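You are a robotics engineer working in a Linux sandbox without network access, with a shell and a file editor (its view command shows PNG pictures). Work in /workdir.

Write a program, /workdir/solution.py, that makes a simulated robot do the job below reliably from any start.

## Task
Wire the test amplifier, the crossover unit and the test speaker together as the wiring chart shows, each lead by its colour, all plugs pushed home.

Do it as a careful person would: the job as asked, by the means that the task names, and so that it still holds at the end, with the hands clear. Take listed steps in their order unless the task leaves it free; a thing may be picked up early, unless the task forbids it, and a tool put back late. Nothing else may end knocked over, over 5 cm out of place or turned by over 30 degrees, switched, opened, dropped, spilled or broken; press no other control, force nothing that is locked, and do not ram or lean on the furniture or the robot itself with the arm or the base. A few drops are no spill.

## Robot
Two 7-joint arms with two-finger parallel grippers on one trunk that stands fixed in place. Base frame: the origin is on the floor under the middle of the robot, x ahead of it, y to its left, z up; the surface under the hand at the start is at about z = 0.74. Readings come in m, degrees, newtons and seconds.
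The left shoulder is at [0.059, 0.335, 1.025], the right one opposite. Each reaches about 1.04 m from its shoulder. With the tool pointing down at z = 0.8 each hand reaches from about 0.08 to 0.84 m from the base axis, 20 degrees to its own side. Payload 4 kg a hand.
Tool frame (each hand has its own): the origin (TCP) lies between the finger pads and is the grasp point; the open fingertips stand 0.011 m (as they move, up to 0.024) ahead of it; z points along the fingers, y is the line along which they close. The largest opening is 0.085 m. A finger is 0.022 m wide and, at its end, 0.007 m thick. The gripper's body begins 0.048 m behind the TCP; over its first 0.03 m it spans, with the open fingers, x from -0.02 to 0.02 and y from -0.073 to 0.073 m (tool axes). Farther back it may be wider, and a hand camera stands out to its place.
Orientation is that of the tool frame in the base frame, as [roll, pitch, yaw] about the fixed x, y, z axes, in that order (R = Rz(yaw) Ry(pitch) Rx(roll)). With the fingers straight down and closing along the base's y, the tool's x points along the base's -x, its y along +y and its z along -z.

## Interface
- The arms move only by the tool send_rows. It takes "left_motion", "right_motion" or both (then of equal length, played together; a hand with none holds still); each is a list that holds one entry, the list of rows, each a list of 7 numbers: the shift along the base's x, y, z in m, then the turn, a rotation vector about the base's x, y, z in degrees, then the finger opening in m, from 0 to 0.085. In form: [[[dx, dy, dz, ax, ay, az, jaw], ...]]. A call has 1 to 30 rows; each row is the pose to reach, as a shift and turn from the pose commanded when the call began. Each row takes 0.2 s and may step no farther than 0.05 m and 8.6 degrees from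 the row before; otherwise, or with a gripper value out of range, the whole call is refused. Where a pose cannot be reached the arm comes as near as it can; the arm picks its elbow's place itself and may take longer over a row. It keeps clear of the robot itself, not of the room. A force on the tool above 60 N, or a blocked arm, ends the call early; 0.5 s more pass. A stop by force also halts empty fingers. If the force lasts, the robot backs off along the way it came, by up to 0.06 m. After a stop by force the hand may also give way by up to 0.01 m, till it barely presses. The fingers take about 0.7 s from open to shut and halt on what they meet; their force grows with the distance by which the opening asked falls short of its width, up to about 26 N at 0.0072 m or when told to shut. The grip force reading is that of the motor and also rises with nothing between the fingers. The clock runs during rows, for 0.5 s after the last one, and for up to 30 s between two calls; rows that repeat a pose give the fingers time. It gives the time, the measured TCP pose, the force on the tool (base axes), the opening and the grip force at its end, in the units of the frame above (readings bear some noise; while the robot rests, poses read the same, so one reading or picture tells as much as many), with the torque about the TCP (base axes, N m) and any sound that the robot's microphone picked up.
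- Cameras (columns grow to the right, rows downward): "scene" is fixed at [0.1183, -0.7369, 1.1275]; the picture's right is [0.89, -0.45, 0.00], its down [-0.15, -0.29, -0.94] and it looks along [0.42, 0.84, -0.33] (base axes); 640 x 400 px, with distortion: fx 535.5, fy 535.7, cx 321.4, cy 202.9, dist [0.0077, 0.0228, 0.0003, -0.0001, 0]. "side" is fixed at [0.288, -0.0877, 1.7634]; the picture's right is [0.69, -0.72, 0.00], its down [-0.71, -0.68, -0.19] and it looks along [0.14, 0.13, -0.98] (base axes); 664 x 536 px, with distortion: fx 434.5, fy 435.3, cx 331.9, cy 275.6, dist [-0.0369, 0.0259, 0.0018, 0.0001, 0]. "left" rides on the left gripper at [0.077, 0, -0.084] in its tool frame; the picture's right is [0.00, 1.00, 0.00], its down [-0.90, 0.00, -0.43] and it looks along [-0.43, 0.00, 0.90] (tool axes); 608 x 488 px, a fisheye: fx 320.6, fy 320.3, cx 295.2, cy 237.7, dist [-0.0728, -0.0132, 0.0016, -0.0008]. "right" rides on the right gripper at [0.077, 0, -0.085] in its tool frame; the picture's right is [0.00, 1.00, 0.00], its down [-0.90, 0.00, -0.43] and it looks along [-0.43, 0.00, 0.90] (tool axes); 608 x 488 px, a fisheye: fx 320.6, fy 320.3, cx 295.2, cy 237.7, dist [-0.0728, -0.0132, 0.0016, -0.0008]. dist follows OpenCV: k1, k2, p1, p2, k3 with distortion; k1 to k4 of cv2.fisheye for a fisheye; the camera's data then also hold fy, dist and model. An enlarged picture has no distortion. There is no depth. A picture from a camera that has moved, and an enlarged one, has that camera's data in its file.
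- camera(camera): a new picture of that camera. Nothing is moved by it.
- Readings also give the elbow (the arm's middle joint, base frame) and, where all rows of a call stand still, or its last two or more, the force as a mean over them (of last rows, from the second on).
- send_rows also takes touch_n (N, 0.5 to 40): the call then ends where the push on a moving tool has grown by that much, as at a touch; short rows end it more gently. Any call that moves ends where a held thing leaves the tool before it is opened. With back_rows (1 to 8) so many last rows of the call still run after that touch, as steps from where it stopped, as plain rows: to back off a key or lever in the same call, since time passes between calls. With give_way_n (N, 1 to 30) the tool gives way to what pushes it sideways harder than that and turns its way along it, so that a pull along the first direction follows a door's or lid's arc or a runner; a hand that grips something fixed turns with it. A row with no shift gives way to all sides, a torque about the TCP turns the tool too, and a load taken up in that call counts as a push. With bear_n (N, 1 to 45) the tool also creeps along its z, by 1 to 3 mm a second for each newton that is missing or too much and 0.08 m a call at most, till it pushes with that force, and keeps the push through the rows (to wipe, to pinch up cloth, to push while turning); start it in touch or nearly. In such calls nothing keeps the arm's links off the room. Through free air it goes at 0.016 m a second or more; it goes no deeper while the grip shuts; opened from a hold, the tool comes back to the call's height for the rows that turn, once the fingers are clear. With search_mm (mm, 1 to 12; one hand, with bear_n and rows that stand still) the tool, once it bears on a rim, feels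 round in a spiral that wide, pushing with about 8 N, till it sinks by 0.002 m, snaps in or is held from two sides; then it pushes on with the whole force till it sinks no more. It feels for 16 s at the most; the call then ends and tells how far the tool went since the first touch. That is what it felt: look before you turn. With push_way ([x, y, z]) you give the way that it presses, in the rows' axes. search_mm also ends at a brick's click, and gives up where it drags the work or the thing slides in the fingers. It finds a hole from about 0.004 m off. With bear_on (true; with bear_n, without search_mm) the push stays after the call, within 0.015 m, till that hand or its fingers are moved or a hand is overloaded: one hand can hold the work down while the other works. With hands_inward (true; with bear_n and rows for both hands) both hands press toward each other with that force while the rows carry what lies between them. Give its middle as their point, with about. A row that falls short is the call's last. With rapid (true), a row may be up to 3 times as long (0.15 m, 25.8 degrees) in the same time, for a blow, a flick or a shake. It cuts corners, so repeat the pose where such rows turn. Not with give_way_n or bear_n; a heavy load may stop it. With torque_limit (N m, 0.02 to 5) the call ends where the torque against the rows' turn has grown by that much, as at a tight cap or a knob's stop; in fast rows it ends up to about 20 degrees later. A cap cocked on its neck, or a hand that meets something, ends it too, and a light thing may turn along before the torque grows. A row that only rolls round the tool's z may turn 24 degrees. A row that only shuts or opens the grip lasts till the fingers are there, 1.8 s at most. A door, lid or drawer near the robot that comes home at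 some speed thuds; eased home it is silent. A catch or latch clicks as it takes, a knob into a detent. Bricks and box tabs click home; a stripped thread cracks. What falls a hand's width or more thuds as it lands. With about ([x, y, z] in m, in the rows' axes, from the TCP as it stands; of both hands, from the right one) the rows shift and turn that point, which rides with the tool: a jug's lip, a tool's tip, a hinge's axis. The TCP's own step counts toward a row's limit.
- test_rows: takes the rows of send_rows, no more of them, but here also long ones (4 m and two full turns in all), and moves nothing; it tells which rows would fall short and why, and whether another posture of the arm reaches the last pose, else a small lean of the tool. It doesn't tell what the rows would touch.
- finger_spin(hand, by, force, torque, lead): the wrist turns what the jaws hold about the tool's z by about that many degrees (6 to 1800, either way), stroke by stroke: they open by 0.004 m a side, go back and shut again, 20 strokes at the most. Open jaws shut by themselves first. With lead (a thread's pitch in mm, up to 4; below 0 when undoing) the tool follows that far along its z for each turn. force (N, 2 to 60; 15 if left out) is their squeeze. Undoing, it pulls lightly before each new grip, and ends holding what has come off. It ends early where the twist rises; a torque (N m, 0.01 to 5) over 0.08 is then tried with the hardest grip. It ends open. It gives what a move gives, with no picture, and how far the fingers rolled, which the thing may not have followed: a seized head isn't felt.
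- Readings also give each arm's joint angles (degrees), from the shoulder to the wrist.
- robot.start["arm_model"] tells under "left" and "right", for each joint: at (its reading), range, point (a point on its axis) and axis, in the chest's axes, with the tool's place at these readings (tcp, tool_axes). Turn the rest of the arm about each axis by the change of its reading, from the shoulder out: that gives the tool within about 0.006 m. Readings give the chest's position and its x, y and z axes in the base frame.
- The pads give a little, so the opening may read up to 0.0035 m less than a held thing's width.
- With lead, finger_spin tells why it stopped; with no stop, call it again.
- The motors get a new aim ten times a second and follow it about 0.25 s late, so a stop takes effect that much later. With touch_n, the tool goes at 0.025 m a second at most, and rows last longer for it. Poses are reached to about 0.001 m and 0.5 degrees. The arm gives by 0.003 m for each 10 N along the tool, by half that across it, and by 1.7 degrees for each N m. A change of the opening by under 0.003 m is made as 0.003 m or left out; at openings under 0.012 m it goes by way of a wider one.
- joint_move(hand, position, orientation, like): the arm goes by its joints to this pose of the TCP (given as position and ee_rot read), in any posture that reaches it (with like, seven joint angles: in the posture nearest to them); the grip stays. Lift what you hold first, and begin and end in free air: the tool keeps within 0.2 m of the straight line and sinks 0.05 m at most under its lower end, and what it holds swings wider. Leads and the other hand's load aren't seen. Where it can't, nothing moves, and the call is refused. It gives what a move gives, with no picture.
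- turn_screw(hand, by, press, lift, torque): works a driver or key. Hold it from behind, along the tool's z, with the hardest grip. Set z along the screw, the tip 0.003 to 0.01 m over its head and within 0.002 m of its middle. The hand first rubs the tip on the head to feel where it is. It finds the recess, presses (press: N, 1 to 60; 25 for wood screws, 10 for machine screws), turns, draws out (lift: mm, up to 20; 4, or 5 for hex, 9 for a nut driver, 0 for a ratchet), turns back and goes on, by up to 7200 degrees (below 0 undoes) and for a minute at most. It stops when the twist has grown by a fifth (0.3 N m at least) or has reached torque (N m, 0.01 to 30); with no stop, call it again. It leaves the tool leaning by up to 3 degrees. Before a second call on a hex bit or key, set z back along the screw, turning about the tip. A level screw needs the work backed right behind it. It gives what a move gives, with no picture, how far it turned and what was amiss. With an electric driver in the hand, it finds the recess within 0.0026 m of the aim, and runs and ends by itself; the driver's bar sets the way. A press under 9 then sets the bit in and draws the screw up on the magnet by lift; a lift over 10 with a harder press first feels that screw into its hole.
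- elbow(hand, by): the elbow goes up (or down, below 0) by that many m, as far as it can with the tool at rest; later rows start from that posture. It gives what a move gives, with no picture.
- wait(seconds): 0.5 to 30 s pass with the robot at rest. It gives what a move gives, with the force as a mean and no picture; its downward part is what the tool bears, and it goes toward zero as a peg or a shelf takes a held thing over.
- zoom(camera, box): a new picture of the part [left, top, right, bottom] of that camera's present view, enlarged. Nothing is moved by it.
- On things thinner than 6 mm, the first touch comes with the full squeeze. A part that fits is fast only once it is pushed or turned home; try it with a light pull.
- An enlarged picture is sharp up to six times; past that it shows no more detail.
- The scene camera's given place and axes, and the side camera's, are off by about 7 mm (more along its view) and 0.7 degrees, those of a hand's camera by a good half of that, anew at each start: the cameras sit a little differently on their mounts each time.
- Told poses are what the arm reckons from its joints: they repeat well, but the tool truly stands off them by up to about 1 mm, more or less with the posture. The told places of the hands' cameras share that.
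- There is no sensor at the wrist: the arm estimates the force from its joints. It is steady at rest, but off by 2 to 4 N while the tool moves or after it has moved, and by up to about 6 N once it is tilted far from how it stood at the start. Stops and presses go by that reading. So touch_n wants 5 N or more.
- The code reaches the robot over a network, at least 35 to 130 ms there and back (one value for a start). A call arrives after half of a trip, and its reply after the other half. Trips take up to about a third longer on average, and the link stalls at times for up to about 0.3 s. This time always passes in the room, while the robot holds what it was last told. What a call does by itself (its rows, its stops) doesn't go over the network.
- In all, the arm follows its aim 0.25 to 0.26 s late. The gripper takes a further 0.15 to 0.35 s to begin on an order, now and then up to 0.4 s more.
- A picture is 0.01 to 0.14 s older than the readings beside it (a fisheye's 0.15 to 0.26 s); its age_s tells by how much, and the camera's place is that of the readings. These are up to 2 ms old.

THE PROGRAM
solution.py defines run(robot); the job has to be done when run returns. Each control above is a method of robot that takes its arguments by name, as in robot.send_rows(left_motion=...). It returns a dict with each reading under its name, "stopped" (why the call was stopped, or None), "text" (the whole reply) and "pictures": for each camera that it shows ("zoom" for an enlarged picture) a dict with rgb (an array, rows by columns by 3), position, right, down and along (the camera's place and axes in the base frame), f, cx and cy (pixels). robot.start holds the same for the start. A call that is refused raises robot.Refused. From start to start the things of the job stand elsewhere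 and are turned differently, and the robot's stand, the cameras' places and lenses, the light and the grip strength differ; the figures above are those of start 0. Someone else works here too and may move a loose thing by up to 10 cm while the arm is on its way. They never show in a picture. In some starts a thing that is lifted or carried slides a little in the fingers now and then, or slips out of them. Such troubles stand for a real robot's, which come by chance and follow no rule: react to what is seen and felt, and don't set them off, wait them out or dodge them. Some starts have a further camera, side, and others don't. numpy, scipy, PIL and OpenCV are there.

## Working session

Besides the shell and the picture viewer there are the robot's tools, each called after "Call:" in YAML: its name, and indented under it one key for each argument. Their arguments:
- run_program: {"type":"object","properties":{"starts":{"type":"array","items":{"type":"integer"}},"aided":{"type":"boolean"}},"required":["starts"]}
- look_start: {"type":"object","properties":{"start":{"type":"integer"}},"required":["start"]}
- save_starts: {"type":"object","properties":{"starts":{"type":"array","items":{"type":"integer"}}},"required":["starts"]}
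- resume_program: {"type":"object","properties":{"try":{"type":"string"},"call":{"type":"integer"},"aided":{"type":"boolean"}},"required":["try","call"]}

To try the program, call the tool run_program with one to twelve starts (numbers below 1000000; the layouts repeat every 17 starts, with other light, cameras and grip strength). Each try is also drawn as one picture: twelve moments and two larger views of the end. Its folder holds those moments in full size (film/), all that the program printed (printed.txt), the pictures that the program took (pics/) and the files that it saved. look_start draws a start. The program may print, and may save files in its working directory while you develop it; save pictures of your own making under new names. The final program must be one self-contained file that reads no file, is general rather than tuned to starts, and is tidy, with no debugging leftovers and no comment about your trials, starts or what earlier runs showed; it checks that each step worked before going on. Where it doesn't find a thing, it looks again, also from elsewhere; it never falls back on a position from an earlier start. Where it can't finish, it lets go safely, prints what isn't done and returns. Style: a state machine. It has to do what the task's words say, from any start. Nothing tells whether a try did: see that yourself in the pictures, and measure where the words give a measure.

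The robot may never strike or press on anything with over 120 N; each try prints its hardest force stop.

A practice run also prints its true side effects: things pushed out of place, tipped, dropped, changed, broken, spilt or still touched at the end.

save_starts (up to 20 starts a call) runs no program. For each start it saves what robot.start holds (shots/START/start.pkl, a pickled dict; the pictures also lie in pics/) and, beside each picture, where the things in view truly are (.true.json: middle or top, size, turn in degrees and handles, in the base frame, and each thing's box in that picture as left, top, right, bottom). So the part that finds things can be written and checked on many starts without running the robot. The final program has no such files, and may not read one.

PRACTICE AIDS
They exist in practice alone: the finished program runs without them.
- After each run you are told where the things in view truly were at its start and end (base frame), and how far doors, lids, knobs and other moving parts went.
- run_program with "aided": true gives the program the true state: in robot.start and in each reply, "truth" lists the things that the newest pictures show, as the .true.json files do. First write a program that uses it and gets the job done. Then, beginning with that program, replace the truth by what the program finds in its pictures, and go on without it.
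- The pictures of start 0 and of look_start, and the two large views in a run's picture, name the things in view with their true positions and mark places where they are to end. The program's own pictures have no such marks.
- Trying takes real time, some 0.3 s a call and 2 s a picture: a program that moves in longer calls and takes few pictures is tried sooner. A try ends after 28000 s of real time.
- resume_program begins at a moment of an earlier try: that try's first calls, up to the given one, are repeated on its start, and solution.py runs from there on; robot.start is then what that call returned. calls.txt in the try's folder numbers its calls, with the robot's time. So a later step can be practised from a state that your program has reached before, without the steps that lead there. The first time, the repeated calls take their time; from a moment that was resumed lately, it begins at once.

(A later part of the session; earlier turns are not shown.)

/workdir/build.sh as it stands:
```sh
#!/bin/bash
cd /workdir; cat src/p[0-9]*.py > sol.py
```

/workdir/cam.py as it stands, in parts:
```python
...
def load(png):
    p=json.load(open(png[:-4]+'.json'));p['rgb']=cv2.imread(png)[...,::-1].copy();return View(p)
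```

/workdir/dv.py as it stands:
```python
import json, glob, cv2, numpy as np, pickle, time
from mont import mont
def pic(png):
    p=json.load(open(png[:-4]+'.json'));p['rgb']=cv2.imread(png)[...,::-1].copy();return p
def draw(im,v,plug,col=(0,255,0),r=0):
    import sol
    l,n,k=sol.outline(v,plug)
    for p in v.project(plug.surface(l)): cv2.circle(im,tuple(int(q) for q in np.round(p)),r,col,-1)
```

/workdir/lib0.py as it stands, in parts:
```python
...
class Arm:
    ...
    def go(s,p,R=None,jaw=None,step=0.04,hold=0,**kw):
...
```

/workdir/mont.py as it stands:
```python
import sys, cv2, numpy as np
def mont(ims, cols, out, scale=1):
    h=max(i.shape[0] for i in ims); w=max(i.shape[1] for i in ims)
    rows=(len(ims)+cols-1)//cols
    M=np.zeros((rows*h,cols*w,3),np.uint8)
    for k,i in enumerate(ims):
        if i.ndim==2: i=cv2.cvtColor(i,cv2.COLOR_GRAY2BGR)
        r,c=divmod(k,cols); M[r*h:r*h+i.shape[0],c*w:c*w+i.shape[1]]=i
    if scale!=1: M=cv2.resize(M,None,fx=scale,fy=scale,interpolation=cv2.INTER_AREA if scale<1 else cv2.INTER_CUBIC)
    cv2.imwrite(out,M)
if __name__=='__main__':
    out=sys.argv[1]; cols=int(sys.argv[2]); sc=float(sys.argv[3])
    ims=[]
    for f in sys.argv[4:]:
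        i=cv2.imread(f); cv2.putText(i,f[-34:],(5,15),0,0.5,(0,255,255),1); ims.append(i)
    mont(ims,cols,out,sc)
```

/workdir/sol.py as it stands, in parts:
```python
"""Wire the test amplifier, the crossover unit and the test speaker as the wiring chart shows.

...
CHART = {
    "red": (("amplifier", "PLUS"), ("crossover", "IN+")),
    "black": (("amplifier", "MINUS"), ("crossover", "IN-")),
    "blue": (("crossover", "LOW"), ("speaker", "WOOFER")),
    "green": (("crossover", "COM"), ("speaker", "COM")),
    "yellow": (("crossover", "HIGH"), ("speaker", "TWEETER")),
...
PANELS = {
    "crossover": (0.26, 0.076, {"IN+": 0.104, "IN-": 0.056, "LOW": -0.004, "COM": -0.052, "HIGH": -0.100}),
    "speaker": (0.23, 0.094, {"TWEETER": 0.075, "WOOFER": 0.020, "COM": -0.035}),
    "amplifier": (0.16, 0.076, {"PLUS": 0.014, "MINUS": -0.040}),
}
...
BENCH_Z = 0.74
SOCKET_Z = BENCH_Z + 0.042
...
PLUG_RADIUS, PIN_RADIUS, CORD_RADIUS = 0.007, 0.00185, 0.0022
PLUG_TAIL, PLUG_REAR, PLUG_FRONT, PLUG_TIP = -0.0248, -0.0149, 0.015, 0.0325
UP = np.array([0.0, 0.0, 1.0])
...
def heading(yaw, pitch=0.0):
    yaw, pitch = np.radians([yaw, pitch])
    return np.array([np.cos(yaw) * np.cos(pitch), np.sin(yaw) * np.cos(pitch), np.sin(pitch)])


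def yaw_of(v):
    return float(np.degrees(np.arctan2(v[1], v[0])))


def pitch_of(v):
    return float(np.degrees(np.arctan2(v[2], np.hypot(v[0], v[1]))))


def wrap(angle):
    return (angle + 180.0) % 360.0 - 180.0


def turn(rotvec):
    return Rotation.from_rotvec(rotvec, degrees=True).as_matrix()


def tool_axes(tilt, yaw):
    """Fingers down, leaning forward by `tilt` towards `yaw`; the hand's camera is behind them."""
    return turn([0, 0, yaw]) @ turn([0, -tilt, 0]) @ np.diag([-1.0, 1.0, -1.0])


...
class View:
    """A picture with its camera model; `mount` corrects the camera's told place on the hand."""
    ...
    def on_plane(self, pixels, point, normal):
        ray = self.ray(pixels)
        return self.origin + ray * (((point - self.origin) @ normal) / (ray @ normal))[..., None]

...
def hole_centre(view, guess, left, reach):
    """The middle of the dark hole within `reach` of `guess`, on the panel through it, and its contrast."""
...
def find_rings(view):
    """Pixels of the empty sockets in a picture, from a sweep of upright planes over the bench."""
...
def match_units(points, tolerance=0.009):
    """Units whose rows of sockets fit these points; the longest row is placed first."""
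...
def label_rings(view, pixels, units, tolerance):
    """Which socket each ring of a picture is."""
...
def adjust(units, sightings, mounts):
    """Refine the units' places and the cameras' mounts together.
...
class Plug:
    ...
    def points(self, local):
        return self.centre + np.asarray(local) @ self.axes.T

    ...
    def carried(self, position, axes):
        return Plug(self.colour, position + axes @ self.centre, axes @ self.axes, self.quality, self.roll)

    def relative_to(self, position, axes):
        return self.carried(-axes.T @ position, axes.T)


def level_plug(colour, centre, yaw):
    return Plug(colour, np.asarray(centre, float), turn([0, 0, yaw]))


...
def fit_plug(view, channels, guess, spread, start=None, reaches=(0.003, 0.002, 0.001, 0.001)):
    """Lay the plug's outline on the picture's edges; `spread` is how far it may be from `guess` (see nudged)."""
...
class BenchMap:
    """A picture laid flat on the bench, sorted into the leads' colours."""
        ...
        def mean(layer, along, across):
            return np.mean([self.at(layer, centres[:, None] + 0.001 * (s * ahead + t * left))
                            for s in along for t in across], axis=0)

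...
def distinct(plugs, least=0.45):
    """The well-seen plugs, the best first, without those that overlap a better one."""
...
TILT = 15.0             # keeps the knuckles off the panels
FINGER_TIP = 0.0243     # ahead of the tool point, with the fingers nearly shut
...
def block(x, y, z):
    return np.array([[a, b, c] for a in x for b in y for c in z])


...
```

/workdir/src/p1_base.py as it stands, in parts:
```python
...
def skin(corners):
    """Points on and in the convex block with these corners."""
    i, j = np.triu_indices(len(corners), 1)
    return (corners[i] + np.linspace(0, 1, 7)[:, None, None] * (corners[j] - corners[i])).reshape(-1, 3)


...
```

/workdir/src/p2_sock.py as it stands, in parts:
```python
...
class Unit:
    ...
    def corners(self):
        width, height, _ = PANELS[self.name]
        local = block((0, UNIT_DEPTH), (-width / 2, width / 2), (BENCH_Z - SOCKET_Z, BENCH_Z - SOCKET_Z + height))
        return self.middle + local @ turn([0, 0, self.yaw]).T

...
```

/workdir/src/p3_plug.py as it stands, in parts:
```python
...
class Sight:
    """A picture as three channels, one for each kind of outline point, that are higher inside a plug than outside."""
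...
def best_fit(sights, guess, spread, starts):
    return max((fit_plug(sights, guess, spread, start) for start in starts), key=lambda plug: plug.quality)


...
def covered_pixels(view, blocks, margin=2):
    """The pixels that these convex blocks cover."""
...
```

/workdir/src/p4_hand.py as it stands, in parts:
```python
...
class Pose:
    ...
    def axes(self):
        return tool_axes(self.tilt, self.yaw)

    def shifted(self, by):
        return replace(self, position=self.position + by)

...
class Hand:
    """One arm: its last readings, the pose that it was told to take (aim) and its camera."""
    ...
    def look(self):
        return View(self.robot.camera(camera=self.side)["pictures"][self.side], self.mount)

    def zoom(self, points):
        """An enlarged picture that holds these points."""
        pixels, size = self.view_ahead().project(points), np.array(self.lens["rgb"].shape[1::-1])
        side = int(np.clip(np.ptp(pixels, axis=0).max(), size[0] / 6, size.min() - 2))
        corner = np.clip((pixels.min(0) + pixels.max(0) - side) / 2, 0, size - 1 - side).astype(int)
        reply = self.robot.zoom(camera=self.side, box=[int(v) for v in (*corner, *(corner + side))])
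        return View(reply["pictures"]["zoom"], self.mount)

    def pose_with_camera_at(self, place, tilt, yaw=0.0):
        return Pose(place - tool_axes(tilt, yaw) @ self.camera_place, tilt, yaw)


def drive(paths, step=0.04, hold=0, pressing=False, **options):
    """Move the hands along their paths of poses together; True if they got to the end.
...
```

```bash
cd /workdir; cat > src/p5_plan.py <<'E'


# ---------------------------------------------------------------------------------------------------
# Planning
# ---------------------------------------------------------------------------------------------------

COLOUR_OF = {socket: colour for colour, sockets in CHART.items() for socket in sockets}
GRIP_DEPTH = 0.0205     # of the plug's axis ahead of the tool point

# Places along a plug, each with its cost: to push it home by, and to draw it out of a tight spot by.
FIRM_HOLDS = {-0.002: 0.0, -0.006: 0.4, 0.001: 0.6, -0.009: 1.0}
LIGHT_HOLDS = {-0.002: 0.0, -0.014: 0.5, 0.012: 0.5, -0.027: 1.0, 0.027: 1.5, -0.036: 2.0, -0.046: 2.5}
OPENINGS = {0.030: 0.0, 0.024: 0.3, 0.020: 1.0}


class Rig:
    """The three units and the plugs that are seated in them."""

    def __init__(self):
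        self.units, self.seated = {}, set()

    def unit(self, socket):
        return self.units[socket[0]]

    def place(self, socket):
        return self.unit(socket).socket(socket[1])

    def plug_at_home(self, socket):
        unit = self.unit(socket)
        plug = level_plug(COLOUR_OF[socket], self.place(socket) + (PIN_DEPTH - PLUG_TIP) * unit.inward, unit.yaw)
        return replace(plug, pin_shows=False)

    def open_sockets(self, colour):
        """From left to right."""
        return sorted((s for s in CHART[colour] if s not in self.seated), key=lambda s: -self.place(s)[1])

    def middle(self):
        return np.mean([unit.middle for unit in self.units.values()], axis=0)

    def front(self):
        return min(unit.corners()[:, 0].min() for unit in self.units.values())

    def blocks(self):
        return [u.corners() for u in self.units.values()] + [b for s in self.seated for b in self.plug_at_home(s).blocks()]

    def clearance(self, points):
        gaps = [unit.distance(points).min() for unit in self.units.values()]
        for socket in self.seated:
            plug = self.plug_at_home(socket)
            gaps.append(np.linalg.norm(points[:, None] - plug.points([[s, 0, 0] for s in np.linspace(-0.03, 0.012, 8)]),
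                                       axis=-1).min() - PLUG_RADIUS)
        return min(gaps)

    def hand_clearance(self, pose):
        return self.clearance(np.vstack([skin(corners) for corners in pose.blocks()]))


def cord_between(a, b):
    """Roughly where the cord of a lead runs with its plugs placed like this."""
    t = np.linspace(0, 1, 60)[:, None]
    for handle in np.arange(0.02, 0.3, 0.01):
        curve = ((1 - t) ** 3 * a.tail + 3 * t * (1 - t) ** 2 * (a.tail - handle * a.along)
                 + 3 * t ** 2 * (1 - t) * (b.tail - handle * b.along) + t ** 3 * b.tail)
        if np.linalg.norm(np.diff(curve, axis=0), axis=1).sum() > CORD_LENGTH:
            break
    return curve


def rank_moves(rig, loose):
    """(cost, plug, socket) for every loose plug: short moves that lay no cord over another plug come cheapest."""
    moves = []
    for colour, plugs in loose.items():
        sockets, plugs = rig.open_sockets(colour), sorted(plugs, key=lambda p: -p.centre[1])
        if len(plugs) < len(sockets):
            sockets = sorted(sockets, key=lambda s: abs(rig.place(s)[1] - plugs[0].centre[1])) if plugs else []
        for plug, socket in zip(plugs, sockets):
            cost = abs(rig.place(socket)[1] - plug.centre[1])
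            ends = [p for p in plugs if p is not plug] + [rig.plug_at_home(s) for s in CHART[colour] if s in rig.seated]
            if not ends:
                cost += 0.3
            for end in ends:
                cord = cord_between(rig.plug_at_home(socket), end)
                for other in (p for c, others in loose.items() if c != colour for p in others):
                    cost += 0.2 * np.clip((0.035 - np.linalg.norm((cord - other.centre)[:, :2], axis=1).min()) / 0.02, 0, 1)
            moves.append((cost, plug, socket))
    return moves


@dataclass(frozen=True)
class Hold:
    """A way of gripping a plug."""
    offset: float           # along the plug
    opening: float
    tilt: float = TILT
    backwards: bool = False
    aside: float = 0.0

    def pose(self, plug):
        yaw, tilt = (wrap(plug.yaw + 180), self.tilt) if self.backwards else (plug.yaw, self.tilt + pitch_of(plug.along))
        lowest = FINGER_TIP * np.cos(np.radians(tilt)) + FINGER_WIDTH / 2 * abs(np.sin(np.radians(tilt)))
        depth = GRIP_DEPTH if self.tilt == TILT else GRIP_DEPTH - 0.003
        position = plug.points([self.offset, self.aside, 0]) - depth * tool_axes(tilt, yaw)[:, 2]
        position[2] = max(position[2], BENCH_Z + lowest + 0.0004)
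        return Pose(position, tilt, yaw, self.opening)


class Surroundings:
    """What lies on the bench round a plug."""

    def __init__(self, bench, plug):
        self.bench, self.plug = bench, plug
        along, across = np.moveaxis(((bench.grid - plug.centre) @ turn([0, 0, plug.yaw]))[..., :2], -1, 0)
        own = np.abs(across) < np.interp(along, [-0.062, -0.06, PLUG_TAIL, PLUG_REAR - 0.003, PLUG_FRONT + 0.002,
                                                 PLUG_FRONT + 0.003, PLUG_TIP + 0.002, PLUG_TIP + 0.003],
                                         [0, 0.008, 0.0055, 0.009, 0.009, 0.0045, 0.0045, 0])
        self.taken = (bench.gold > 0.6) & ~own
        for colour, layer in bench.colours.items():
            alike = colour in (plug.colour, "black", "yellow")
            self.taken |= (layer > (0.9 if colour == "black" else 0.5)) & ~(own & alike)
        self.along, self.across = along[self.taken], across[self.taken]

    def area(self, rear, front, half_width, aside=0.0):
        """Square millimetres of other things in a rectangle along the plug."""
        return int(np.sum((self.along > rear) & (self.along < front) & (np.abs(self.across - aside) < half_width)))

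    def crowding(self, hold):
        """Infinite where the fingers would come down on something."""
        gap = hold.opening / 2
        if self.area(hold.offset - 0.009, hold.offset + 0.010, gap + 0.005, hold.aside) > 6:
            return np.inf
        return (self.area(hold.offset - 0.014, hold.offset + 0.015, gap + 0.0105, hold.aside) / 20
                + self.area(hold.offset - 0.025, hold.offset + 0.015, gap + 0.017, hold.aside) / 200)

    def best_hold(self, rig, firm):
        holds = [(cost + extra + 200 * abs(aside) + 2 * backwards, Hold(offset, opening, tilt, backwards, aside))
                 for offset, cost in (FIRM_HOLDS if firm else LIGHT_HOLDS).items()
                 for opening, extra in OPENINGS.items()
                 for aside in (0.0, opening / 2 - 0.009, 0.009 - opening / 2)
                 for tilt, backwards in ([(TILT, False)] if firm else [(0.0, False), (0.0, True), (TILT, False)])]
        for cost, hold in sorted(((cost + self.crowding(hold), hold) for cost, hold in holds), key=lambda h: h[0]):
            pose = hold.pose(self.plug)
            if cost < np.inf and abs(pose.yaw) < 115 and min(
                    rig.hand_clearance(pose.shifted(h * UP)) for h in (0.0, 0.02, 0.04)) > 0.002:
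                dbg("  hold", hold, round(cost, 2))  # dev
                return hold
        return None

    def pin_covered(self):
        return self.area(PLUG_FRONT - 0.003, PLUG_TIP + 0.003, 0.009) > 15

    def free_spot(self, rig):
        """A place nearby where the plug would lie in the open, pointing more nearly at the units."""
        plug, yaw = self.plug, self.plug.yaw - np.clip(self.plug.yaw - np.clip(self.plug.yaw, -30, 30), -75, 75)
        things = np.stack([self.along, self.across], -1) @ turn([0, 0, plug.yaw])[:2, :2].T + plug.centre[:2]
        spots = []
        for distance in (0.035, 0.05, 0.065):
            for way in np.arange(0, 360, 30):
                centre = plug.centre + distance * heading(way)
                spot = level_plug(plug.colour, [min(centre[0], rig.front() - 0.075), centre[1], BENCH_Z + PLUG_RADIUS], yaw)
                along, across = np.abs((things - spot.centre[:2]) @ spot.axes[:2, :2]).T
                spots.append((np.sum((along < 0.03) & (across < 0.026)) + 1500 * np.linalg.norm(spot.centre - plug.centre)
                              + 2000 * max(0.0, rig.front() - 0.22 - spot.centre[0]), spot))
        return min(spots, key=lambda s: s[0])[1]
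E
cat > src/p6_job.py <<'E'


# ---------------------------------------------------------------------------------------------------
# The job
# ---------------------------------------------------------------------------------------------------

CARRY_Z = SOCKET_Z + 0.03       # of a plug's axis: over the seated plugs
STANDOFF = 0.022                # from pin to panel, where one picture shows both the pin and the hole
LOOK_TILT = -15.0               # the camera then looks nearly straight down, past the fingers
MOST_SETBACKS = 9               # for one socket

# Where the hands look for the units: ahead, outward, height, tilt.
SEARCH_POSES = [(0.46, 0.20, 0.93, 25), (0.42, 0.28, 0.97, 20), (0.52, 0.15, 0.95, 22), (0.38, 0.18, 0.95, 25)]
# Where the cameras look for plugs: before the panels, outward from their middle.
OVERVIEWS = [(0.10, 0.17), (0.18, 0.15), (0.07, 0.28), (0.22, 0.30)]


class Job:
    """The state machine: each state does one step, checks it, and returns the next state."""

    def __init__(self, robot):
        self.hands = [Hand(robot, "left"), Hand(robot, "right")]
        self.rig = Rig()
        self.setbacks = dict.fromkeys(COLOUR_OF, 0)
        self.felt_home = set()
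        self.fruitless_looks = 0
        self.hand = self.socket = self.plug = self.hold = self.around = self.top_sight = None
        self.held = self.hole = self.spot = None

    def run(self):
        state = self.survey
        while state:
            dbg("STATE", state.__name__, self.socket)  # dev
            state = state()

    # -- finding things ---------------------------------------------------------------------------

    def survey(self):
        """Find the sockets, and with them how the cameras sit on the hands."""
        for ahead, outward, height, tilt in SEARCH_POSES:
            looks = self.look_for_rings({hand: Pose(np.array([ahead, hand.outward * outward, height]), tilt, 0.0)
                                         for hand in self.hands})
            units = match_units(np.vstack([view.on_plane(rings, SOCKET_Z * UP, UP) for _, view, rings in looks]))
            if len(units) == len(PANELS):
                break
        else:
            print("The units were not found.")
            return self.finish
        self.rig.units = units
        middle, unit = self.rig.middle(), units["crossover"]
        for distance, tilt, yaw in ((0.22, 25, 30), (0.26, 6, 0)):
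            poses = {}
            for hand in self.hands:
                way = unit.yaw - hand.outward * yaw
                place = middle + hand.outward * 0.17 * unit.left - distance * heading(way, tilt - 70)
                poses[hand] = hand.pose_with_camera_at(place, tilt, way)
            looks += self.look_for_rings(poses)
        mounts = {hand.side: hand.mount for hand in self.hands}
        for tolerance in (0.022, 0.008):
            sightings = [(hand.side, view.picture, label_rings(View(view.picture, mounts[hand.side]), rings, units, tolerance))
                         for hand, view, rings in looks]
            units, mounts, miss = adjust(units, sightings, mounts)
            dbg("  adjust", miss, [len(s[2]) for s in sightings], [(m * [1e3, 1e3, 1e3, 1, 1, 1]).round(1) for m in mounts.values()], [(u.middle.round(4), round(u.yaw, 1)) for u in units.values()])  # dev
        self.rig.units = units
        for hand in self.hands:
            hand.mount = mounts[hand.side]
        return self.choose

    def look_for_rings(self, poses):
        drive({hand: [pose] for hand, pose in poses.items()}, hold=2)
        views = {hand: hand.look() for hand in poses}
        return [(hand, view, find_rings(view)) for hand, view in views.items()]

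    def hiding(self):
        return self.rig.blocks() + [corners for hand in self.hands for corners in hand.aim.blocks()[:-1]]

    def choose(self):
        """Look over the bench and pick the next plug."""
        wanted = [s for s in COLOUR_OF if s not in self.rig.seated and self.setbacks[s] < MOST_SETBACKS]
        if not wanted:
            return self.verify
        before, outward = OVERVIEWS[self.fruitless_looks % len(OVERVIEWS)]
        places = {hand: self.rig.middle() + [-before, hand.outward * outward, 0.27] for hand in self.hands}
        drive({hand: [hand.pose_with_camera_at(place, LOOK_TILT)] for hand, place in places.items()}, hold=2)
        maps = [BenchMap(hand.look(), place, (0.22, 0.33), self.hiding()) for hand, place in places.items()]
        loose = {colour: distinct([plug for bench in maps for plug in bench.plugs(colour)])[:len(self.rig.open_sockets(colour))]
                 for colour in CHART if self.rig.open_sockets(colour)}
        moves = [(cost + 0.25 * self.setbacks[socket], plug, socket)
                 for cost, plug, socket in rank_moves(self.rig, loose) if socket in wanted]
        for cost, plug, socket in moves: dbg("  move", round(cost, 3), plug.colour, plug.centre.round(3), round(plug.yaw), round(plug.quality, 2), socket)  # dev
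        if not moves:
            self.fruitless_looks += 1
            return self.choose if self.fruitless_looks < 2 * len(OVERVIEWS) else self.verify
        _, self.plug, self.socket = min(moves, key=lambda move: move[0])
        return self.inspect

    def take_turn(self, places, yaw=0.0):
        """Choose the hand for work at these places; returns the path that takes the other one out of its way."""
        sideways = [place[1] for place in places]
        lean = np.mean(sideways) + 0.004 * (yaw - np.clip(yaw, -25, 25))
        if abs(lean) < 0.1 and self.setbacks[self.socket] % 4 >= 2:
            lean = -lean
        self.hand, idle = self.hands if lean > 0 else self.hands[::-1]
        outward = max(0.3, 0.33 + max(idle.outward * y for y in sideways))
        return {idle: [Pose(np.array([0.42, idle.outward * outward, 1.0]), 0.0, 0.0)]}

    def inspect(self):
        """Look at the plug from straight above and see where the fingers can go."""
        paths = self.take_turn([self.plug.centre, self.rig.place(self.socket)], self.plug.yaw)
        hand, colour = self.hand, self.plug.colour
        drive({hand: [hand.pose_with_camera_at(self.plug.centre + 0.25 * UP, LOOK_TILT)], **paths}, hold=2)
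        view = hand.zoom(self.plug.centre + block((-0.08, 0.08), (-0.08, 0.08), (0,)))
        bench = BenchMap(view, self.plug.centre, (0.09, 0.09), self.hiding())
        self.top_sight = Sight(view, colour)
        near = [plug for plug in bench.plugs(colour) if np.linalg.norm(plug.centre - self.plug.centre) < 0.015]
        if not near:
            return self.setback("the plug is not where it was seen", self.choose)
        self.plug = fit_plug([self.top_sight], near[0], [0.002, 0.002, 0.001, 3, 2, 10])
        dbg("  top", self.plug.centre.round(4), round(self.plug.yaw, 1), round(pitch_of(self.plug.along), 1), round(self.plug.roll), round(self.plug.quality, 2))  # dev
        self.around, self.spot = Surroundings(bench, self.plug), None
        self.hold = self.around.best_hold(self.rig, firm=True)
        if self.hold:
            return self.grasp
        self.setback("there is no room for the fingers", None)
        if self.setbacks[self.socket] < 2:
            return self.choose
        self.hold, self.spot = self.around.best_hold(self.rig, firm=False), self.around.free_spot(self.rig)
        return self.grasp if self.hold else self.choose

    def setback(self, what, state):
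        self.setbacks[self.socket] += 1
        print(f"{COLOUR_OF[self.socket]} lead, {' '.join(self.socket)}: {what}.")
        dbg("  SETBACK", what)  # dev
        return state

    # -- handling a plug --------------------------------------------------------------------------

    def grasp(self):
        """Check the plug's place from just above it, go down round it and shut the fingers."""
        hand, hover = self.hand, self.hold.pose(self.plug).shifted(0.04 * UP)
        over = hover.shifted(max(0.0, 0.88 - hover.position[2]) * UP)
        if not hand.go(over, hover, hold=2):
            return self.setback("the hand did not get over the plug", self.withdraw)
        sight = Sight(hand.zoom(self.plug.points(block((-0.035, 0.045), (-0.02, 0.02), (0,)))), self.plug.colour)
        plug = best_fit([self.top_sight, sight], level_plug(self.plug.colour, self.plug.centre, self.plug.yaw),
                        [0.002, 0.002, 0.003, 3, 5, 15], [np.zeros(6), [0, 0, 0.004, 0, 0, 20]])
        dbg("  hover", plug.centre.round(4), round(plug.yaw, 1), round(pitch_of(plug.along), 1), round(plug.roll), round(plug.quality, 2))  # dev
        if plug.quality < 0.3:
            return self.setback("the plug has moved", self.withdraw)
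        if plug.centre[2] < BENCH_Z + PLUG_RADIUS + 0.0012 and abs(pitch_of(plug.along)) < 2.5:
            plug = replace(level_plug(plug.colour, [*plug.centre[:2], BENCH_Z + PLUG_RADIUS], plug.yaw), roll=plug.roll)
        self.plug = plug
        if not self.close_on(self.hold.pose(plug)):
            return self.withdraw
        return self.relocate if self.spot else self.carry

    def close_on(self, pose):
        """Go down to the pose and grip; self.held is then the plug in the tool's frame."""
        hand = self.hand
        hand.go(pose.shifted(0.02 * UP))
        hand.go(pose, step=0.005, touch_n=8)
        if np.linalg.norm(hand.position - pose.position) > 0.002:
            return self.setback("the fingers met something", False)
        hand.go(replace(hand.aim, opening=0.0), pressing=True)
        if not self.gripping():
            return self.setback("the fingers did not close on the plug", False)
        held = self.plug.relative_to(hand.position, hand.axes)
        along = unit(held.along * [1, 0, 1])
        left = np.array([0.0, np.sign(held.axes[1, 1]), 0.0])
        self.held = replace(held, centre=held.centre * [1, 0, 1], axes=np.array([along, left, np.cross(along, left)]).T)
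        return True

    def gripping(self):
        return (0.0015 if self.spot else 0.0105) < self.hand.width < 0.0165

    def pose_for(self, tip, yaw, pitch=0.0):
        """The hand's pose that puts the held plug's tip there and points it that way."""
        hand = self.hand
        along = hand.aim.axes @ self.held.along
        ahead = np.sign(along @ heading(hand.aim.yaw))
        tilt = hand.aim.tilt + ahead * (pitch - pitch_of(along))
        tilt = float(np.clip(tilt, -10, 30) if self.spot else np.clip(tilt, 9, 30))
        yaw = hand.aim.yaw + wrap(yaw - yaw_of(along))
        return Pose(tip - tool_axes(tilt, yaw) @ self.held.tip, tilt, yaw, 0.0)

    def slid_out(self):
        """The pose from which the held plug can rise without lifting a cord on its pin."""
        pose = self.hand.aim.shifted(0.002 * UP)
        back = pose.shifted(-0.035 * heading(self.plug.yaw))
        return back if self.around.pin_covered() and self.rig.hand_clearance(back) > 0.01 else pose

    def relocate(self):
        """Draw the plug out of its tight spot."""
        self.hand.go(self.slid_out(), step=0.01)
        return self.put_down

    def put_down(self):
        """Lay the held plug on its free spot, or where it lay before."""
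        hand, spot = self.hand, self.spot or self.plug
        pose = self.pose_for(spot.tip, spot.yaw)
        over = pose.shifted(max(0.012, hand.aim.position[2] - pose.position[2]) * UP)
        hand.go(hand.aim.shifted(0.004 * UP), over, pose.shifted(0.012 * UP), step=0.015)
        hand.go(pose, step=0.005, touch_n=6)
        return self.withdraw

    def withdraw(self):
        """Open the fingers a little and go straight up."""
        hand = self.hand
        if hand.aim.opening == 0:
            hand.go(replace(hand.aim, opening=0.026), pressing=True)
        clear = hand.aim.shifted(0.03 * UP - 0.004 * heading(hand.aim.yaw))
        hand.go(clear, clear.shifted(max(0.0, 0.89 - clear.position[2]) * UP), step=0.02)
        self.held = None
        return self.choose

    def carry(self):
        """Lift the plug over the others and bring it before its socket."""
        hand, unit, place = self.hand, self.rig.unit(self.socket), self.rig.place(self.socket)
        start = self.slid_out()
        tip = start.position + start.axes @ self.held.tip
        back = np.array([min(0.0, self.rig.front() - 0.04 - tip[0]), 0.0, 0.0])
        lifted = start.shifted(back + (CARRY_Z - tip[2]) * UP)
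        gate = self.pose_for(place - 0.045 * unit.inward + (CARRY_Z - SOCKET_Z) * UP, unit.yaw)
        arrived = hand.go(start, start.shifted(back + 0.01 * UP), lifted, gate,
                          self.pose_for(place - STANDOFF * unit.inward, unit.yaw), step=0.02, hold=2)
        if not self.gripping():
            return self.setback("the plug slipped out of the fingers", self.withdraw)
        if not arrived:
            return self.setback("the hand did not get to the socket", self.put_down)
        return self.take_aim

    def take_aim(self):
        """Measure the plug in the fingers and the hole in one picture, and square the plug up to the panel."""
        hand, unit, place = self.hand, self.rig.unit(self.socket), self.rig.place(self.socket)
        for _ in range(4):
            expected = self.held.carried(hand.position, hand.axes)
            view = hand.zoom(np.vstack([expected.tail + 0.006 * UP, expected.tail - 0.008 * UP, place + 0.014 * UP]))
            plug = self.measure_held(Sight(view, expected.colour), expected)
            if plug is None:
                return self.setback("the plug is not seen in the fingers", self.put_down)
            self.held = plug.relative_to(hand.position, hand.axes)
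            self.hole, contrast = hole_centre(view, place, unit.left, 0.005)
            dbg("  hole", ((self.hole - place) * 1e3).round(2), round(contrast, 2))  # dev
            pose = self.pose_for(place - STANDOFF * unit.inward, unit.yaw)
            if abs(pitch_of(pose.axes @ self.held.along)) > 5:
                return self.setback("the plug has turned in the fingers", self.put_down)
            if abs(pose.tilt - hand.aim.tilt) < 3 and np.linalg.norm(pose.position - hand.aim.position) < 0.005:
                if contrast < 0.25:
                    return self.setback("the hole is not seen", self.put_down)
                self.sight_line = unit_vector = (self.hole - view.origin) / ((self.hole - view.origin) @ unit.inward)
                return self.enter
            hand.go(pose, step=0.01, hold=2)
            if not self.gripping():
                return self.setback("the plug slipped out of the fingers", self.withdraw)
        return self.setback("the plug does not keep still in the fingers", self.put_down)

    def measure_held(self, sight, expected):
        plug = fit_plug([sight], expected, [0.0015, 0.001, 0.0006, 2, 2, 10])
        dbg("  held", (expected.axes.T @ (plug.centre - expected.centre) * 1e3).round(2), round(plug.yaw - expected.yaw, 1), round(pitch_of(plug.along), 1), round(plug.roll), round(plug.quality, 2))  # dev
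        if plug.quality < 0.7:
            slid = best_fit([sight], expected, [0.006, 0.001, 0.002, 2, 12, 10],
                            [[along, 0, 0, 0, pitch, 0] for along in np.arange(-0.009, 0.01, 0.003) for pitch in (0, -12, 12, -25, 25)])
            dbg("  slid", (expected.axes.T @ (slid.centre - expected.centre) * 1e3).round(2), round(slid.yaw - expected.yaw, 1), round(pitch_of(slid.along), 1), round(slid.roll), round(slid.quality, 2))  # dev
            if slid.quality > plug.quality + 0.08:
                plug = slid
        return plug if plug.quality > 0.35 else None

    def depth(self):
        """Of the held plug's tip behind the panel."""
        return (self.hand.position + self.hand.axes @ self.held.tip - self.hole) @ self.rig.unit(self.socket).inward

    def line_up(self):
        """Bring the pin just before the hole, making up for what the arm falls short by."""
        hand, unit = self.hand, self.rig.unit(self.socket)
        tip = self.hole - 0.003 * unit.inward
        hand.go(self.pose_for(tip, unit.yaw), step=0.006, hold=1)
        for _ in range(3):
            miss = tip - hand.position - hand.axes @ self.held.tip
            miss -= (miss @ unit.inward) * unit.inward
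            dbg("  miss", (miss * 1e3).round(2))  # dev
            if np.linalg.norm(miss) < 0.0004:
                break
            hand.go(hand.aim.shifted(0.7 * miss), hold=1)

    def enter(self):
        """Put the pin into the hole. Where it lands on the rim, the touch tells how far off the panel really is."""
        hand, unit = self.hand, self.rig.unit(self.socket)
        for attempt in range(4):
            self.line_up()
            if attempt < 2:
                hand.go(hand.aim.shifted(0.012 * unit.inward), step=0.002, hold=1, pressing=True)
            else:
                hand.go(hand.aim, hold=4, pressing=True, bear_n=10, search_mm=3 * (attempt - 1), push_way=unit.inward.tolist())
                hand.go(self.pose_for(hand.position + hand.axes @ self.held.tip + 0.004 * unit.inward, unit.yaw),
                        step=0.002, hold=1, pressing=True)
            dbg("  depth", round(self.depth() * 1e3, 2))  # dev
            if not self.gripping():
                return self.setback("the plug slipped out of the fingers", self.withdraw)
            if self.depth() > 0.004:
                return self.push
            self.hole = self.hole + self.sight_line * np.clip(self.depth(), -0.004, 0.003)
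        hand.go(self.pose_for(self.hole - STANDOFF * unit.inward, unit.yaw), step=0.006, hold=2)
        return self.setback("the pin did not go in", self.put_down if self.setbacks[self.socket] % 2 else self.take_aim)

    def push(self):
        """Push until the plug snaps home."""
        hand, inward = self.hand, self.rig.unit(self.socket).inward
        snapped = "snap" in hand.sounds
        for beyond in (0.006, 0.010, 0.014, 0.018):
            if snapped or hand.force @ inward < -34:
                break
            advance = PIN_DEPTH + beyond - self.depth() - (hand.aim.position - hand.position) @ inward
            relief = 0.0001 * (hand.force - (hand.force @ inward) * inward)
            hand.go(hand.aim.shifted(advance * inward + relief), step=0.003, hold=1, pressing=True)
            snapped = "snap" in hand.sounds
            dbg("  depth", round(self.depth() * 1e3, 2))  # dev
        hand.go(replace(hand.aim, position=hand.position - 0.0003 * inward), step=0.006, pressing=True)
        dbg("  final", snapped, round(self.depth() * 1e3, 2), ((hand.position + hand.axes @ self.held.tip - self.hole) * 1e3).round(2))  # dev
        self.rig.seated.add(self.socket)
        self.fruitless_looks = 0
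        if not snapped:
            self.setback("no snap was heard", None)
            self.withdraw()
            return self.verify
        return self.withdraw

    # -- checking ---------------------------------------------------------------------------------

    def verify(self):
        """Look at every seated plug from above."""
        for name, unit in self.rig.units.items():
            sockets = [socket for socket in self.rig.seated if socket[0] == name]
            if not sockets:
                continue
            self.socket, homes = sockets[0], [self.rig.plug_at_home(socket) for socket in sockets]
            middle = np.mean([home.centre for home in homes], axis=0)
            paths = self.take_turn([middle])
            drive({self.hand: [self.hand.pose_with_camera_at(middle + [-0.03, 0, 0.23], LOOK_TILT)], **paths}, hold=2)
            view = self.hand.zoom(np.vstack([home.points(block((-0.05, 0.03), (-0.02, 0.02), (0,))) for home in homes]))
            for socket, home in zip(sockets, homes):
                plug = best_fit([Sight(view, home.colour)], home, [0.006, 0.001, 0.001, 2, 2, 1],
                                [[-out, 0, 0, 0, 0, 0] for out in (0.0, 0.004, 0.008, 0.012)])
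                out = (home.centre - plug.centre) @ unit.inward
                dbg("  verify", socket, round(out * 1e3, 1), round(plug.quality, 2))  # dev
        return self.finish

    def finish(self):
        """Raise both hands clear of the work and tell what is left."""
        drive({hand: [Pose(np.array([0.42, hand.outward * 0.3, 1.02]), 0.0, 0.0)] for hand in self.hands})
        for socket, colour in COLOUR_OF.items():
            if socket not in self.rig.seated:
                print(f"Not done: the {colour} plug is not home in {' '.join(socket)}.")
        if len(self.rig.seated) == len(COLOUR_OF):
            print("All ten plugs are home.")
        return None


def run(robot):
    Job(robot).run()
E
./build.sh; python3 -c "import sol"; cat > t2.py <<'E'
from sol import *
from dv import *
import sys
ims=[]
for run in ['runs/006_start0','runs/006_start5','runs/006_start13']:
    log=pickle.load(open(run+'/log.pkl','rb'))
    R=[find_rings(View(l[2])) for l in log[:2]]
    U=match_units(np.vstack([View(l[2]).on_plane(r,UP*SOCKET_Z,UP) for l,r in zip(log[:2],R)]))
    rig=Rig();rig.units=U
    for h,o,p in log[-2:]:
        v=View(p);pos=np.array(o[h+'_position']);pose=Pose(pos,0,180+o[h+'_ee_rot'][2])
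        t=time.time()
        b=BenchMap(v,v.origin,(0.22,0.33),rig.blocks()+pose.blocks()[:-1])
        im=v.rgb[...,::-1].copy();m=covered_pixels(v,rig.blocks()+pose.blocks()[:-1]);im[(m>0)]=im[m>0]*[1,.7,1]+[0,0,0]
        T=[t_ for t_ in o['truth'] if 'plug' in t_['name']]
        for c in CHART:
            for q in b.plugs(c):
                draw(im,v,q)
                d=min(T,key=lambda t_:np.linalg.norm(t_['centre']-q.centre))
                print(run[-7:],h,c,d['name'],((q.centre+0.00375*q.along-d['centre'])*1e3).round(1),round(wrap(q.yaw-d['yaw']-90),1),round(q.quality,2))
        print(len(T),round(time.time()-t,1));ims.append(im)
mont(ims,3,'view/a.png',0.9)
E
python3 t2.py
```

```text
_start0 left red red plug [ 2.5  1.6 -0.4] 0.1 0.96
_start0 left red red plug [ 2.9  1.9 -0.4] 0.4 0.96
_start0 left black black plug [ 2.   1.4 -0.7] -0.4 1.0
_start0 left black black plug [ 0.5  1.6 -0.5] -0.7 1.0
_start0 left green green plug [-0.1  1.4 -0.3] -0.8 1.0
_start0 left green green plug [ 0.3  1.4 -0.4] -0.8 1.0
_start0 left yellow yellow plug [ 0.1  3.9 -0.3] -2.9 0.95
_start0 left yellow yellow plug [-35.   11.8   0. ] 177.5 0.8
_start0 left yellow yellow plug [-1.1  4.7  0.1] -3.2 0.75
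10 0.9
_start0 right black black plug [ 3.4 -1.4  0.4] 3.1 1.0
_start0 right blue blue plug [ 3.9 -4.  -0.3] -0.1 1.0
_start0 right blue blue plug [ 4.9 -2.9 -0.3] -0.0 1.0
_start0 right blue blue plug [ 138.  -204.8    0.4] 143.8 0.52
_start0 right blue blue plug [  45.2 -199.7    0.2] -149.6 0.46
_start0 right green green plug [ 4.5  0.3 -0. ] 0.2 1.0
_start0 right green green plug [4.  0.4 0.1] 0.2 1.0
_start0 right yellow yellow plug [ 3.5 -1.   0.6] -0.5 0.99
_start0 right yellow yellow plug [ 3.5 -0.9  0.3] -0.7 0.98
10 1.1
_start5 left red red plug [ 0.4  2.6 -0.5] 1.1 0.97
_start5 left red red plug [ 0.3  3.  -0.6] 1.0 0.96
_start5 left black black plug [ 1.6  2.7 -0.7] -0.3 1.0
_start5 left black black plug [ 1.4  2.8 -0.8] 0.0 1.0
_start5 left black red plug [132.8  84.   -0.2] -165.7 0.68
_start5 left green green plug [ 2.   3.4 -0.6] 0.4 1.0
_start5 left green green plug [ 2.   3.  -0.5] 0.6 0.99
_start5 left yellow yellow plug [ 2.6  3.5 -0.2] 0.4 1.0
_start5 left yellow yellow plug [ 3.2  4.4 -0.3] -1.4 1.0
_start5 left yellow green plug [-1.198e+02 -7.720e+01 -1.000e-01] -177.0 0.57
10 1.0
_start5 right black black plug [  1.4 -13.7  -0.1] 1.2 0.9
_start5 right black blue plug [ 131.2 -197.2    0.3] 118.4 0.51
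_start5 right blue blue plug [-0.7 -1.8 -0.5] -0.3 0.97
_start5 right blue blue plug [-1.8 -0.9 -0.4] -0.8 0.96
_start5 right blue blue plug [  36.7 -144.2    0.3] -25.6 0.56
_start5 right blue blue plug [ -43.4 -142.4    0.2] 173.4 0.46
_start5 right green green plug [ 1.  -9.1 -0.2] 0.2 0.98
_start5 right green green plug [ 2.1 -9.7  0. ] 0.3 0.95
_start5 right green green plug [-41.4  -9.9   0.1] 179.7 0.45
_start5 right yellow yellow plug [-0.  -5.9 -0.3] 0.6 1.0
_start5 right yellow yellow plug [ 0.8 -7.7 -0.2] 0.2 0.99
_start5 right yellow yellow plug [-142.7  -32.4    0. ] 178.9 0.53
10 1.0
start13 left red red plug [-6.2  4.3 -0.7] 0.8 0.97
start13 left red red plug [-6.2  4.7 -0.5] 0.9 0.96
start13 left black black plug [-5.6  4.9 -0.6] 0.8 1.0
start13 left black black plug [-5.6  5.1 -0.7] 0.3 1.0
start13 left green green plug [-5.3  4.7 -0.7] 0.5 1.0
start13 left green green plug [-5.2  5.7 -0.5] 0.4 0.99
start13 left yellow yellow plug [-4.8  7.6 -0.1] -0.3 0.99
start13 left yellow yellow plug [-4.2  8.5 -0. ] -0.4 0.99
start13 left yellow yellow plug [-67.6  -5.6   0.1] 173.0 0.75
10 0.9
start13 right blue blue plug [-1.  -5.1 -1. ] -0.1 1.0
start13 right blue blue plug [-1.7 -3.9 -0.9] -0.5 0.99
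start13 right blue blue plug [ 137.6 -200.5    0.4] 136.3 0.51
start13 right blue blue plug [  47.1 -195.8    0.2] -154.7 0.49
start13 right green green plug [ -3.9 -10.4  -0.4] 1.1 1.0
start13 right green green plug [ -3.7 -12.4  -0.3] 1.6 1.0
start13 right yellow yellow plug [-3.9 -7.5 -0.5] 0.9 1.0
start13 right yellow yellow plug [-3.4 -6.4 -0.7] 0.7 1.0
start13 right yellow blue plug [-82.1  97.   -0. ] -151.5 0.45
10 1.0
```

View /workdir/view/a.png

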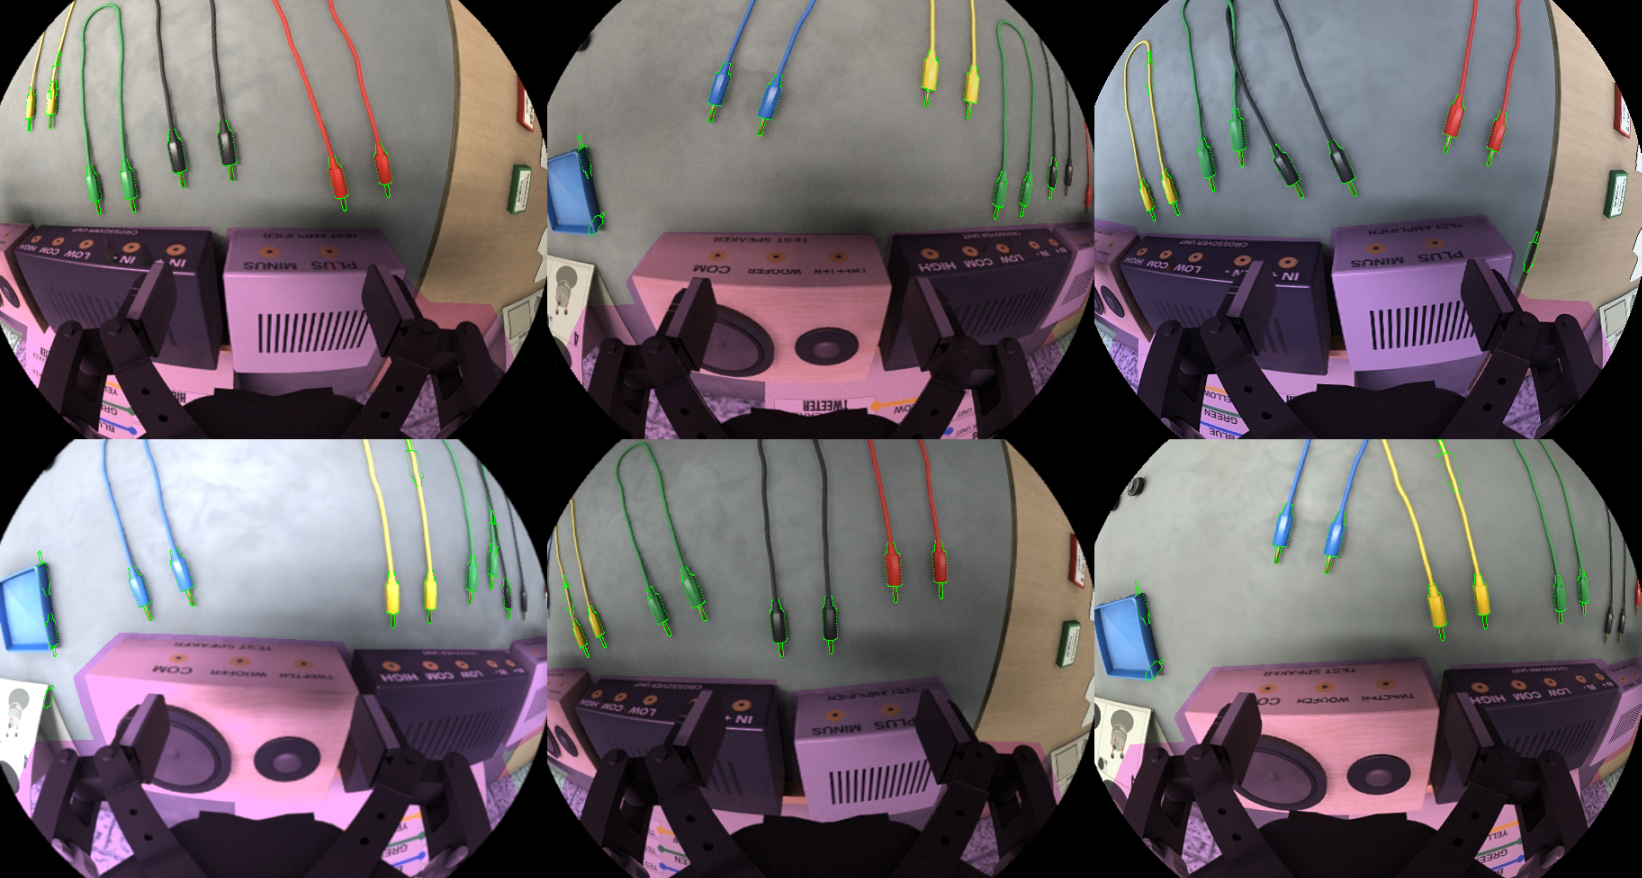

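```bash
cd /workdir; sed -i 's/self.sight_line = unit_vector = /self.sight_line = /' src/p6_job.py; ./build.sh; cp sol.py solution.py
```

```text
(no output)
```

Call:
run_program:
  starts: [0]

```text
start 0: the program ran to its end; ended at 442 s after 306 calls; force stops 0; side effects: none; picture: runs/008_start0/film.png
truly, at the start (base frame, m): black lead middle [0.408, 0.124, 0.743]; black plug middle [0.528, 0.165, 0.747], turned -83.0 degrees; black plug middle [0.535, 0.117, 0.747], turned -83.0 degrees; red lead middle [0.433, 0.249, 0.743]; red plug middle [0.543, 0.313, 0.747], turned -71.0 degrees; red plug middle [0.559, 0.268, 0.747], turned -71.0 degrees; blue lead middle [0.357, -0.217, 0.743]; blue plug middle [0.482, -0.235, 0.747], turned -109.0 degrees; blue plug middle [0.467, -0.28, 0.747], turned -109.0 degrees; green lead middle [0.438, 0.03, 0.743]; green plug middle [0.561, 0.06, 0.747], turned -88.0 degrees; green plug middle [0.563, 0.012, 0.747], turned -88.0 degrees; yellow lead middle [0.329, -0.056, 0.743]; yellow plug middle [0.455, -0.045, 0.747], turned -96.0 degrees; yellow plug middle [0.45, -0.093, 0.747], turned -96.0 degrees; test speaker middle [0.685, -0.25, 0.786], turned -90.0 degrees
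truly, at the end (base frame, m): black lead middle [0.48, 0.137, 0.762]; black plug middle [0.599, 0.203, 0.782], turned -90.0 degrees; black plug middle [0.599, 0.069, 0.782], turned -90.0 degrees; red lead middle [0.469, 0.241, 0.752]; red plug middle [0.599, 0.257, 0.782], turned -90.0 degrees; red plug middle [0.574, 0.268, 0.747], turned -56.0 degrees; blue lead middle [0.474, -0.255, 0.753]; blue plug middle [0.582, -0.215, 0.747], turned -81.0 degrees; blue plug middle [0.599, -0.23, 0.782], turned -90.0 degrees; green lead middle [0.473, -0.046, 0.752]; green plug middle [0.599, -0.039, 0.782], turned -90.0 degrees; green plug middle [0.569, 0.015, 0.747], turned -46.0 degrees; yellow lead middle [0.477, -0.129, 0.762]; yellow plug middle [0.599, -0.087, 0.782], turned -90.0 degrees; yellow plug middle [0.599, -0.175, 0.782], turned -90.0 degrees; black thumb nut middle [0.35, -0.48, 0.748], turned 90.0 degrees
red lead, crossover IN+: the plug is not where it was seen.
green lead, speaker COM: there is no room for the fingers.
red lead, crossover IN+: the plug is not where it was seen.
blue lead, crossover LOW: there is no room for the fingers.
green lead, speaker COM: there is no room for the fingers.
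red lead, crossover IN+: the plug is not where it was seen.
blue lead, crossover LOW: there is no room for the fingers.
green lead, speaker COM: there is no room for the fingers.
red lead, crossover IN+: the plug is not where it was seen.
blue lead, crossover LOW: there is no room for the fingers.
green lead, speaker COM: there is no room for the fingers.
red lead, crossover IN+: the plug is not where it was seen.
blue lead, crossover LOW: there is no room for the fingers.
green lead, speaker COM: there is no room for the fingers.
red lead, crossover IN+: the plug is not where it was seen.
blue lead, crossover LOW: there is no room for the fingers.
green lead, speaker COM: there is no room for the fingers.
red lead, crossover IN+: the plug is not where it was seen.
blue lead, crossover LOW: there is no room for the fingers.
green lead, speaker COM: there is no room for the fingers.
red lead, crossover IN+: the plug is not where it was seen.
blue lead, crossover LOW: there is no room for the fingers.
green lead, speaker COM: there is no room for the fingers.
red lead, crossover IN+: the plug is not where it was seen.
blue lead, crossover LOW: there is no room for the fingers.
green lead, speaker COM: there is no room for the fingers.
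blue lead, crossover LOW: there is no room for the fingers.
Not done: the red plug is not home in crossover IN+.
Not done: the blue plug is not home in crossover LOW.
Not done: the green plug is not home in speaker COM.
```

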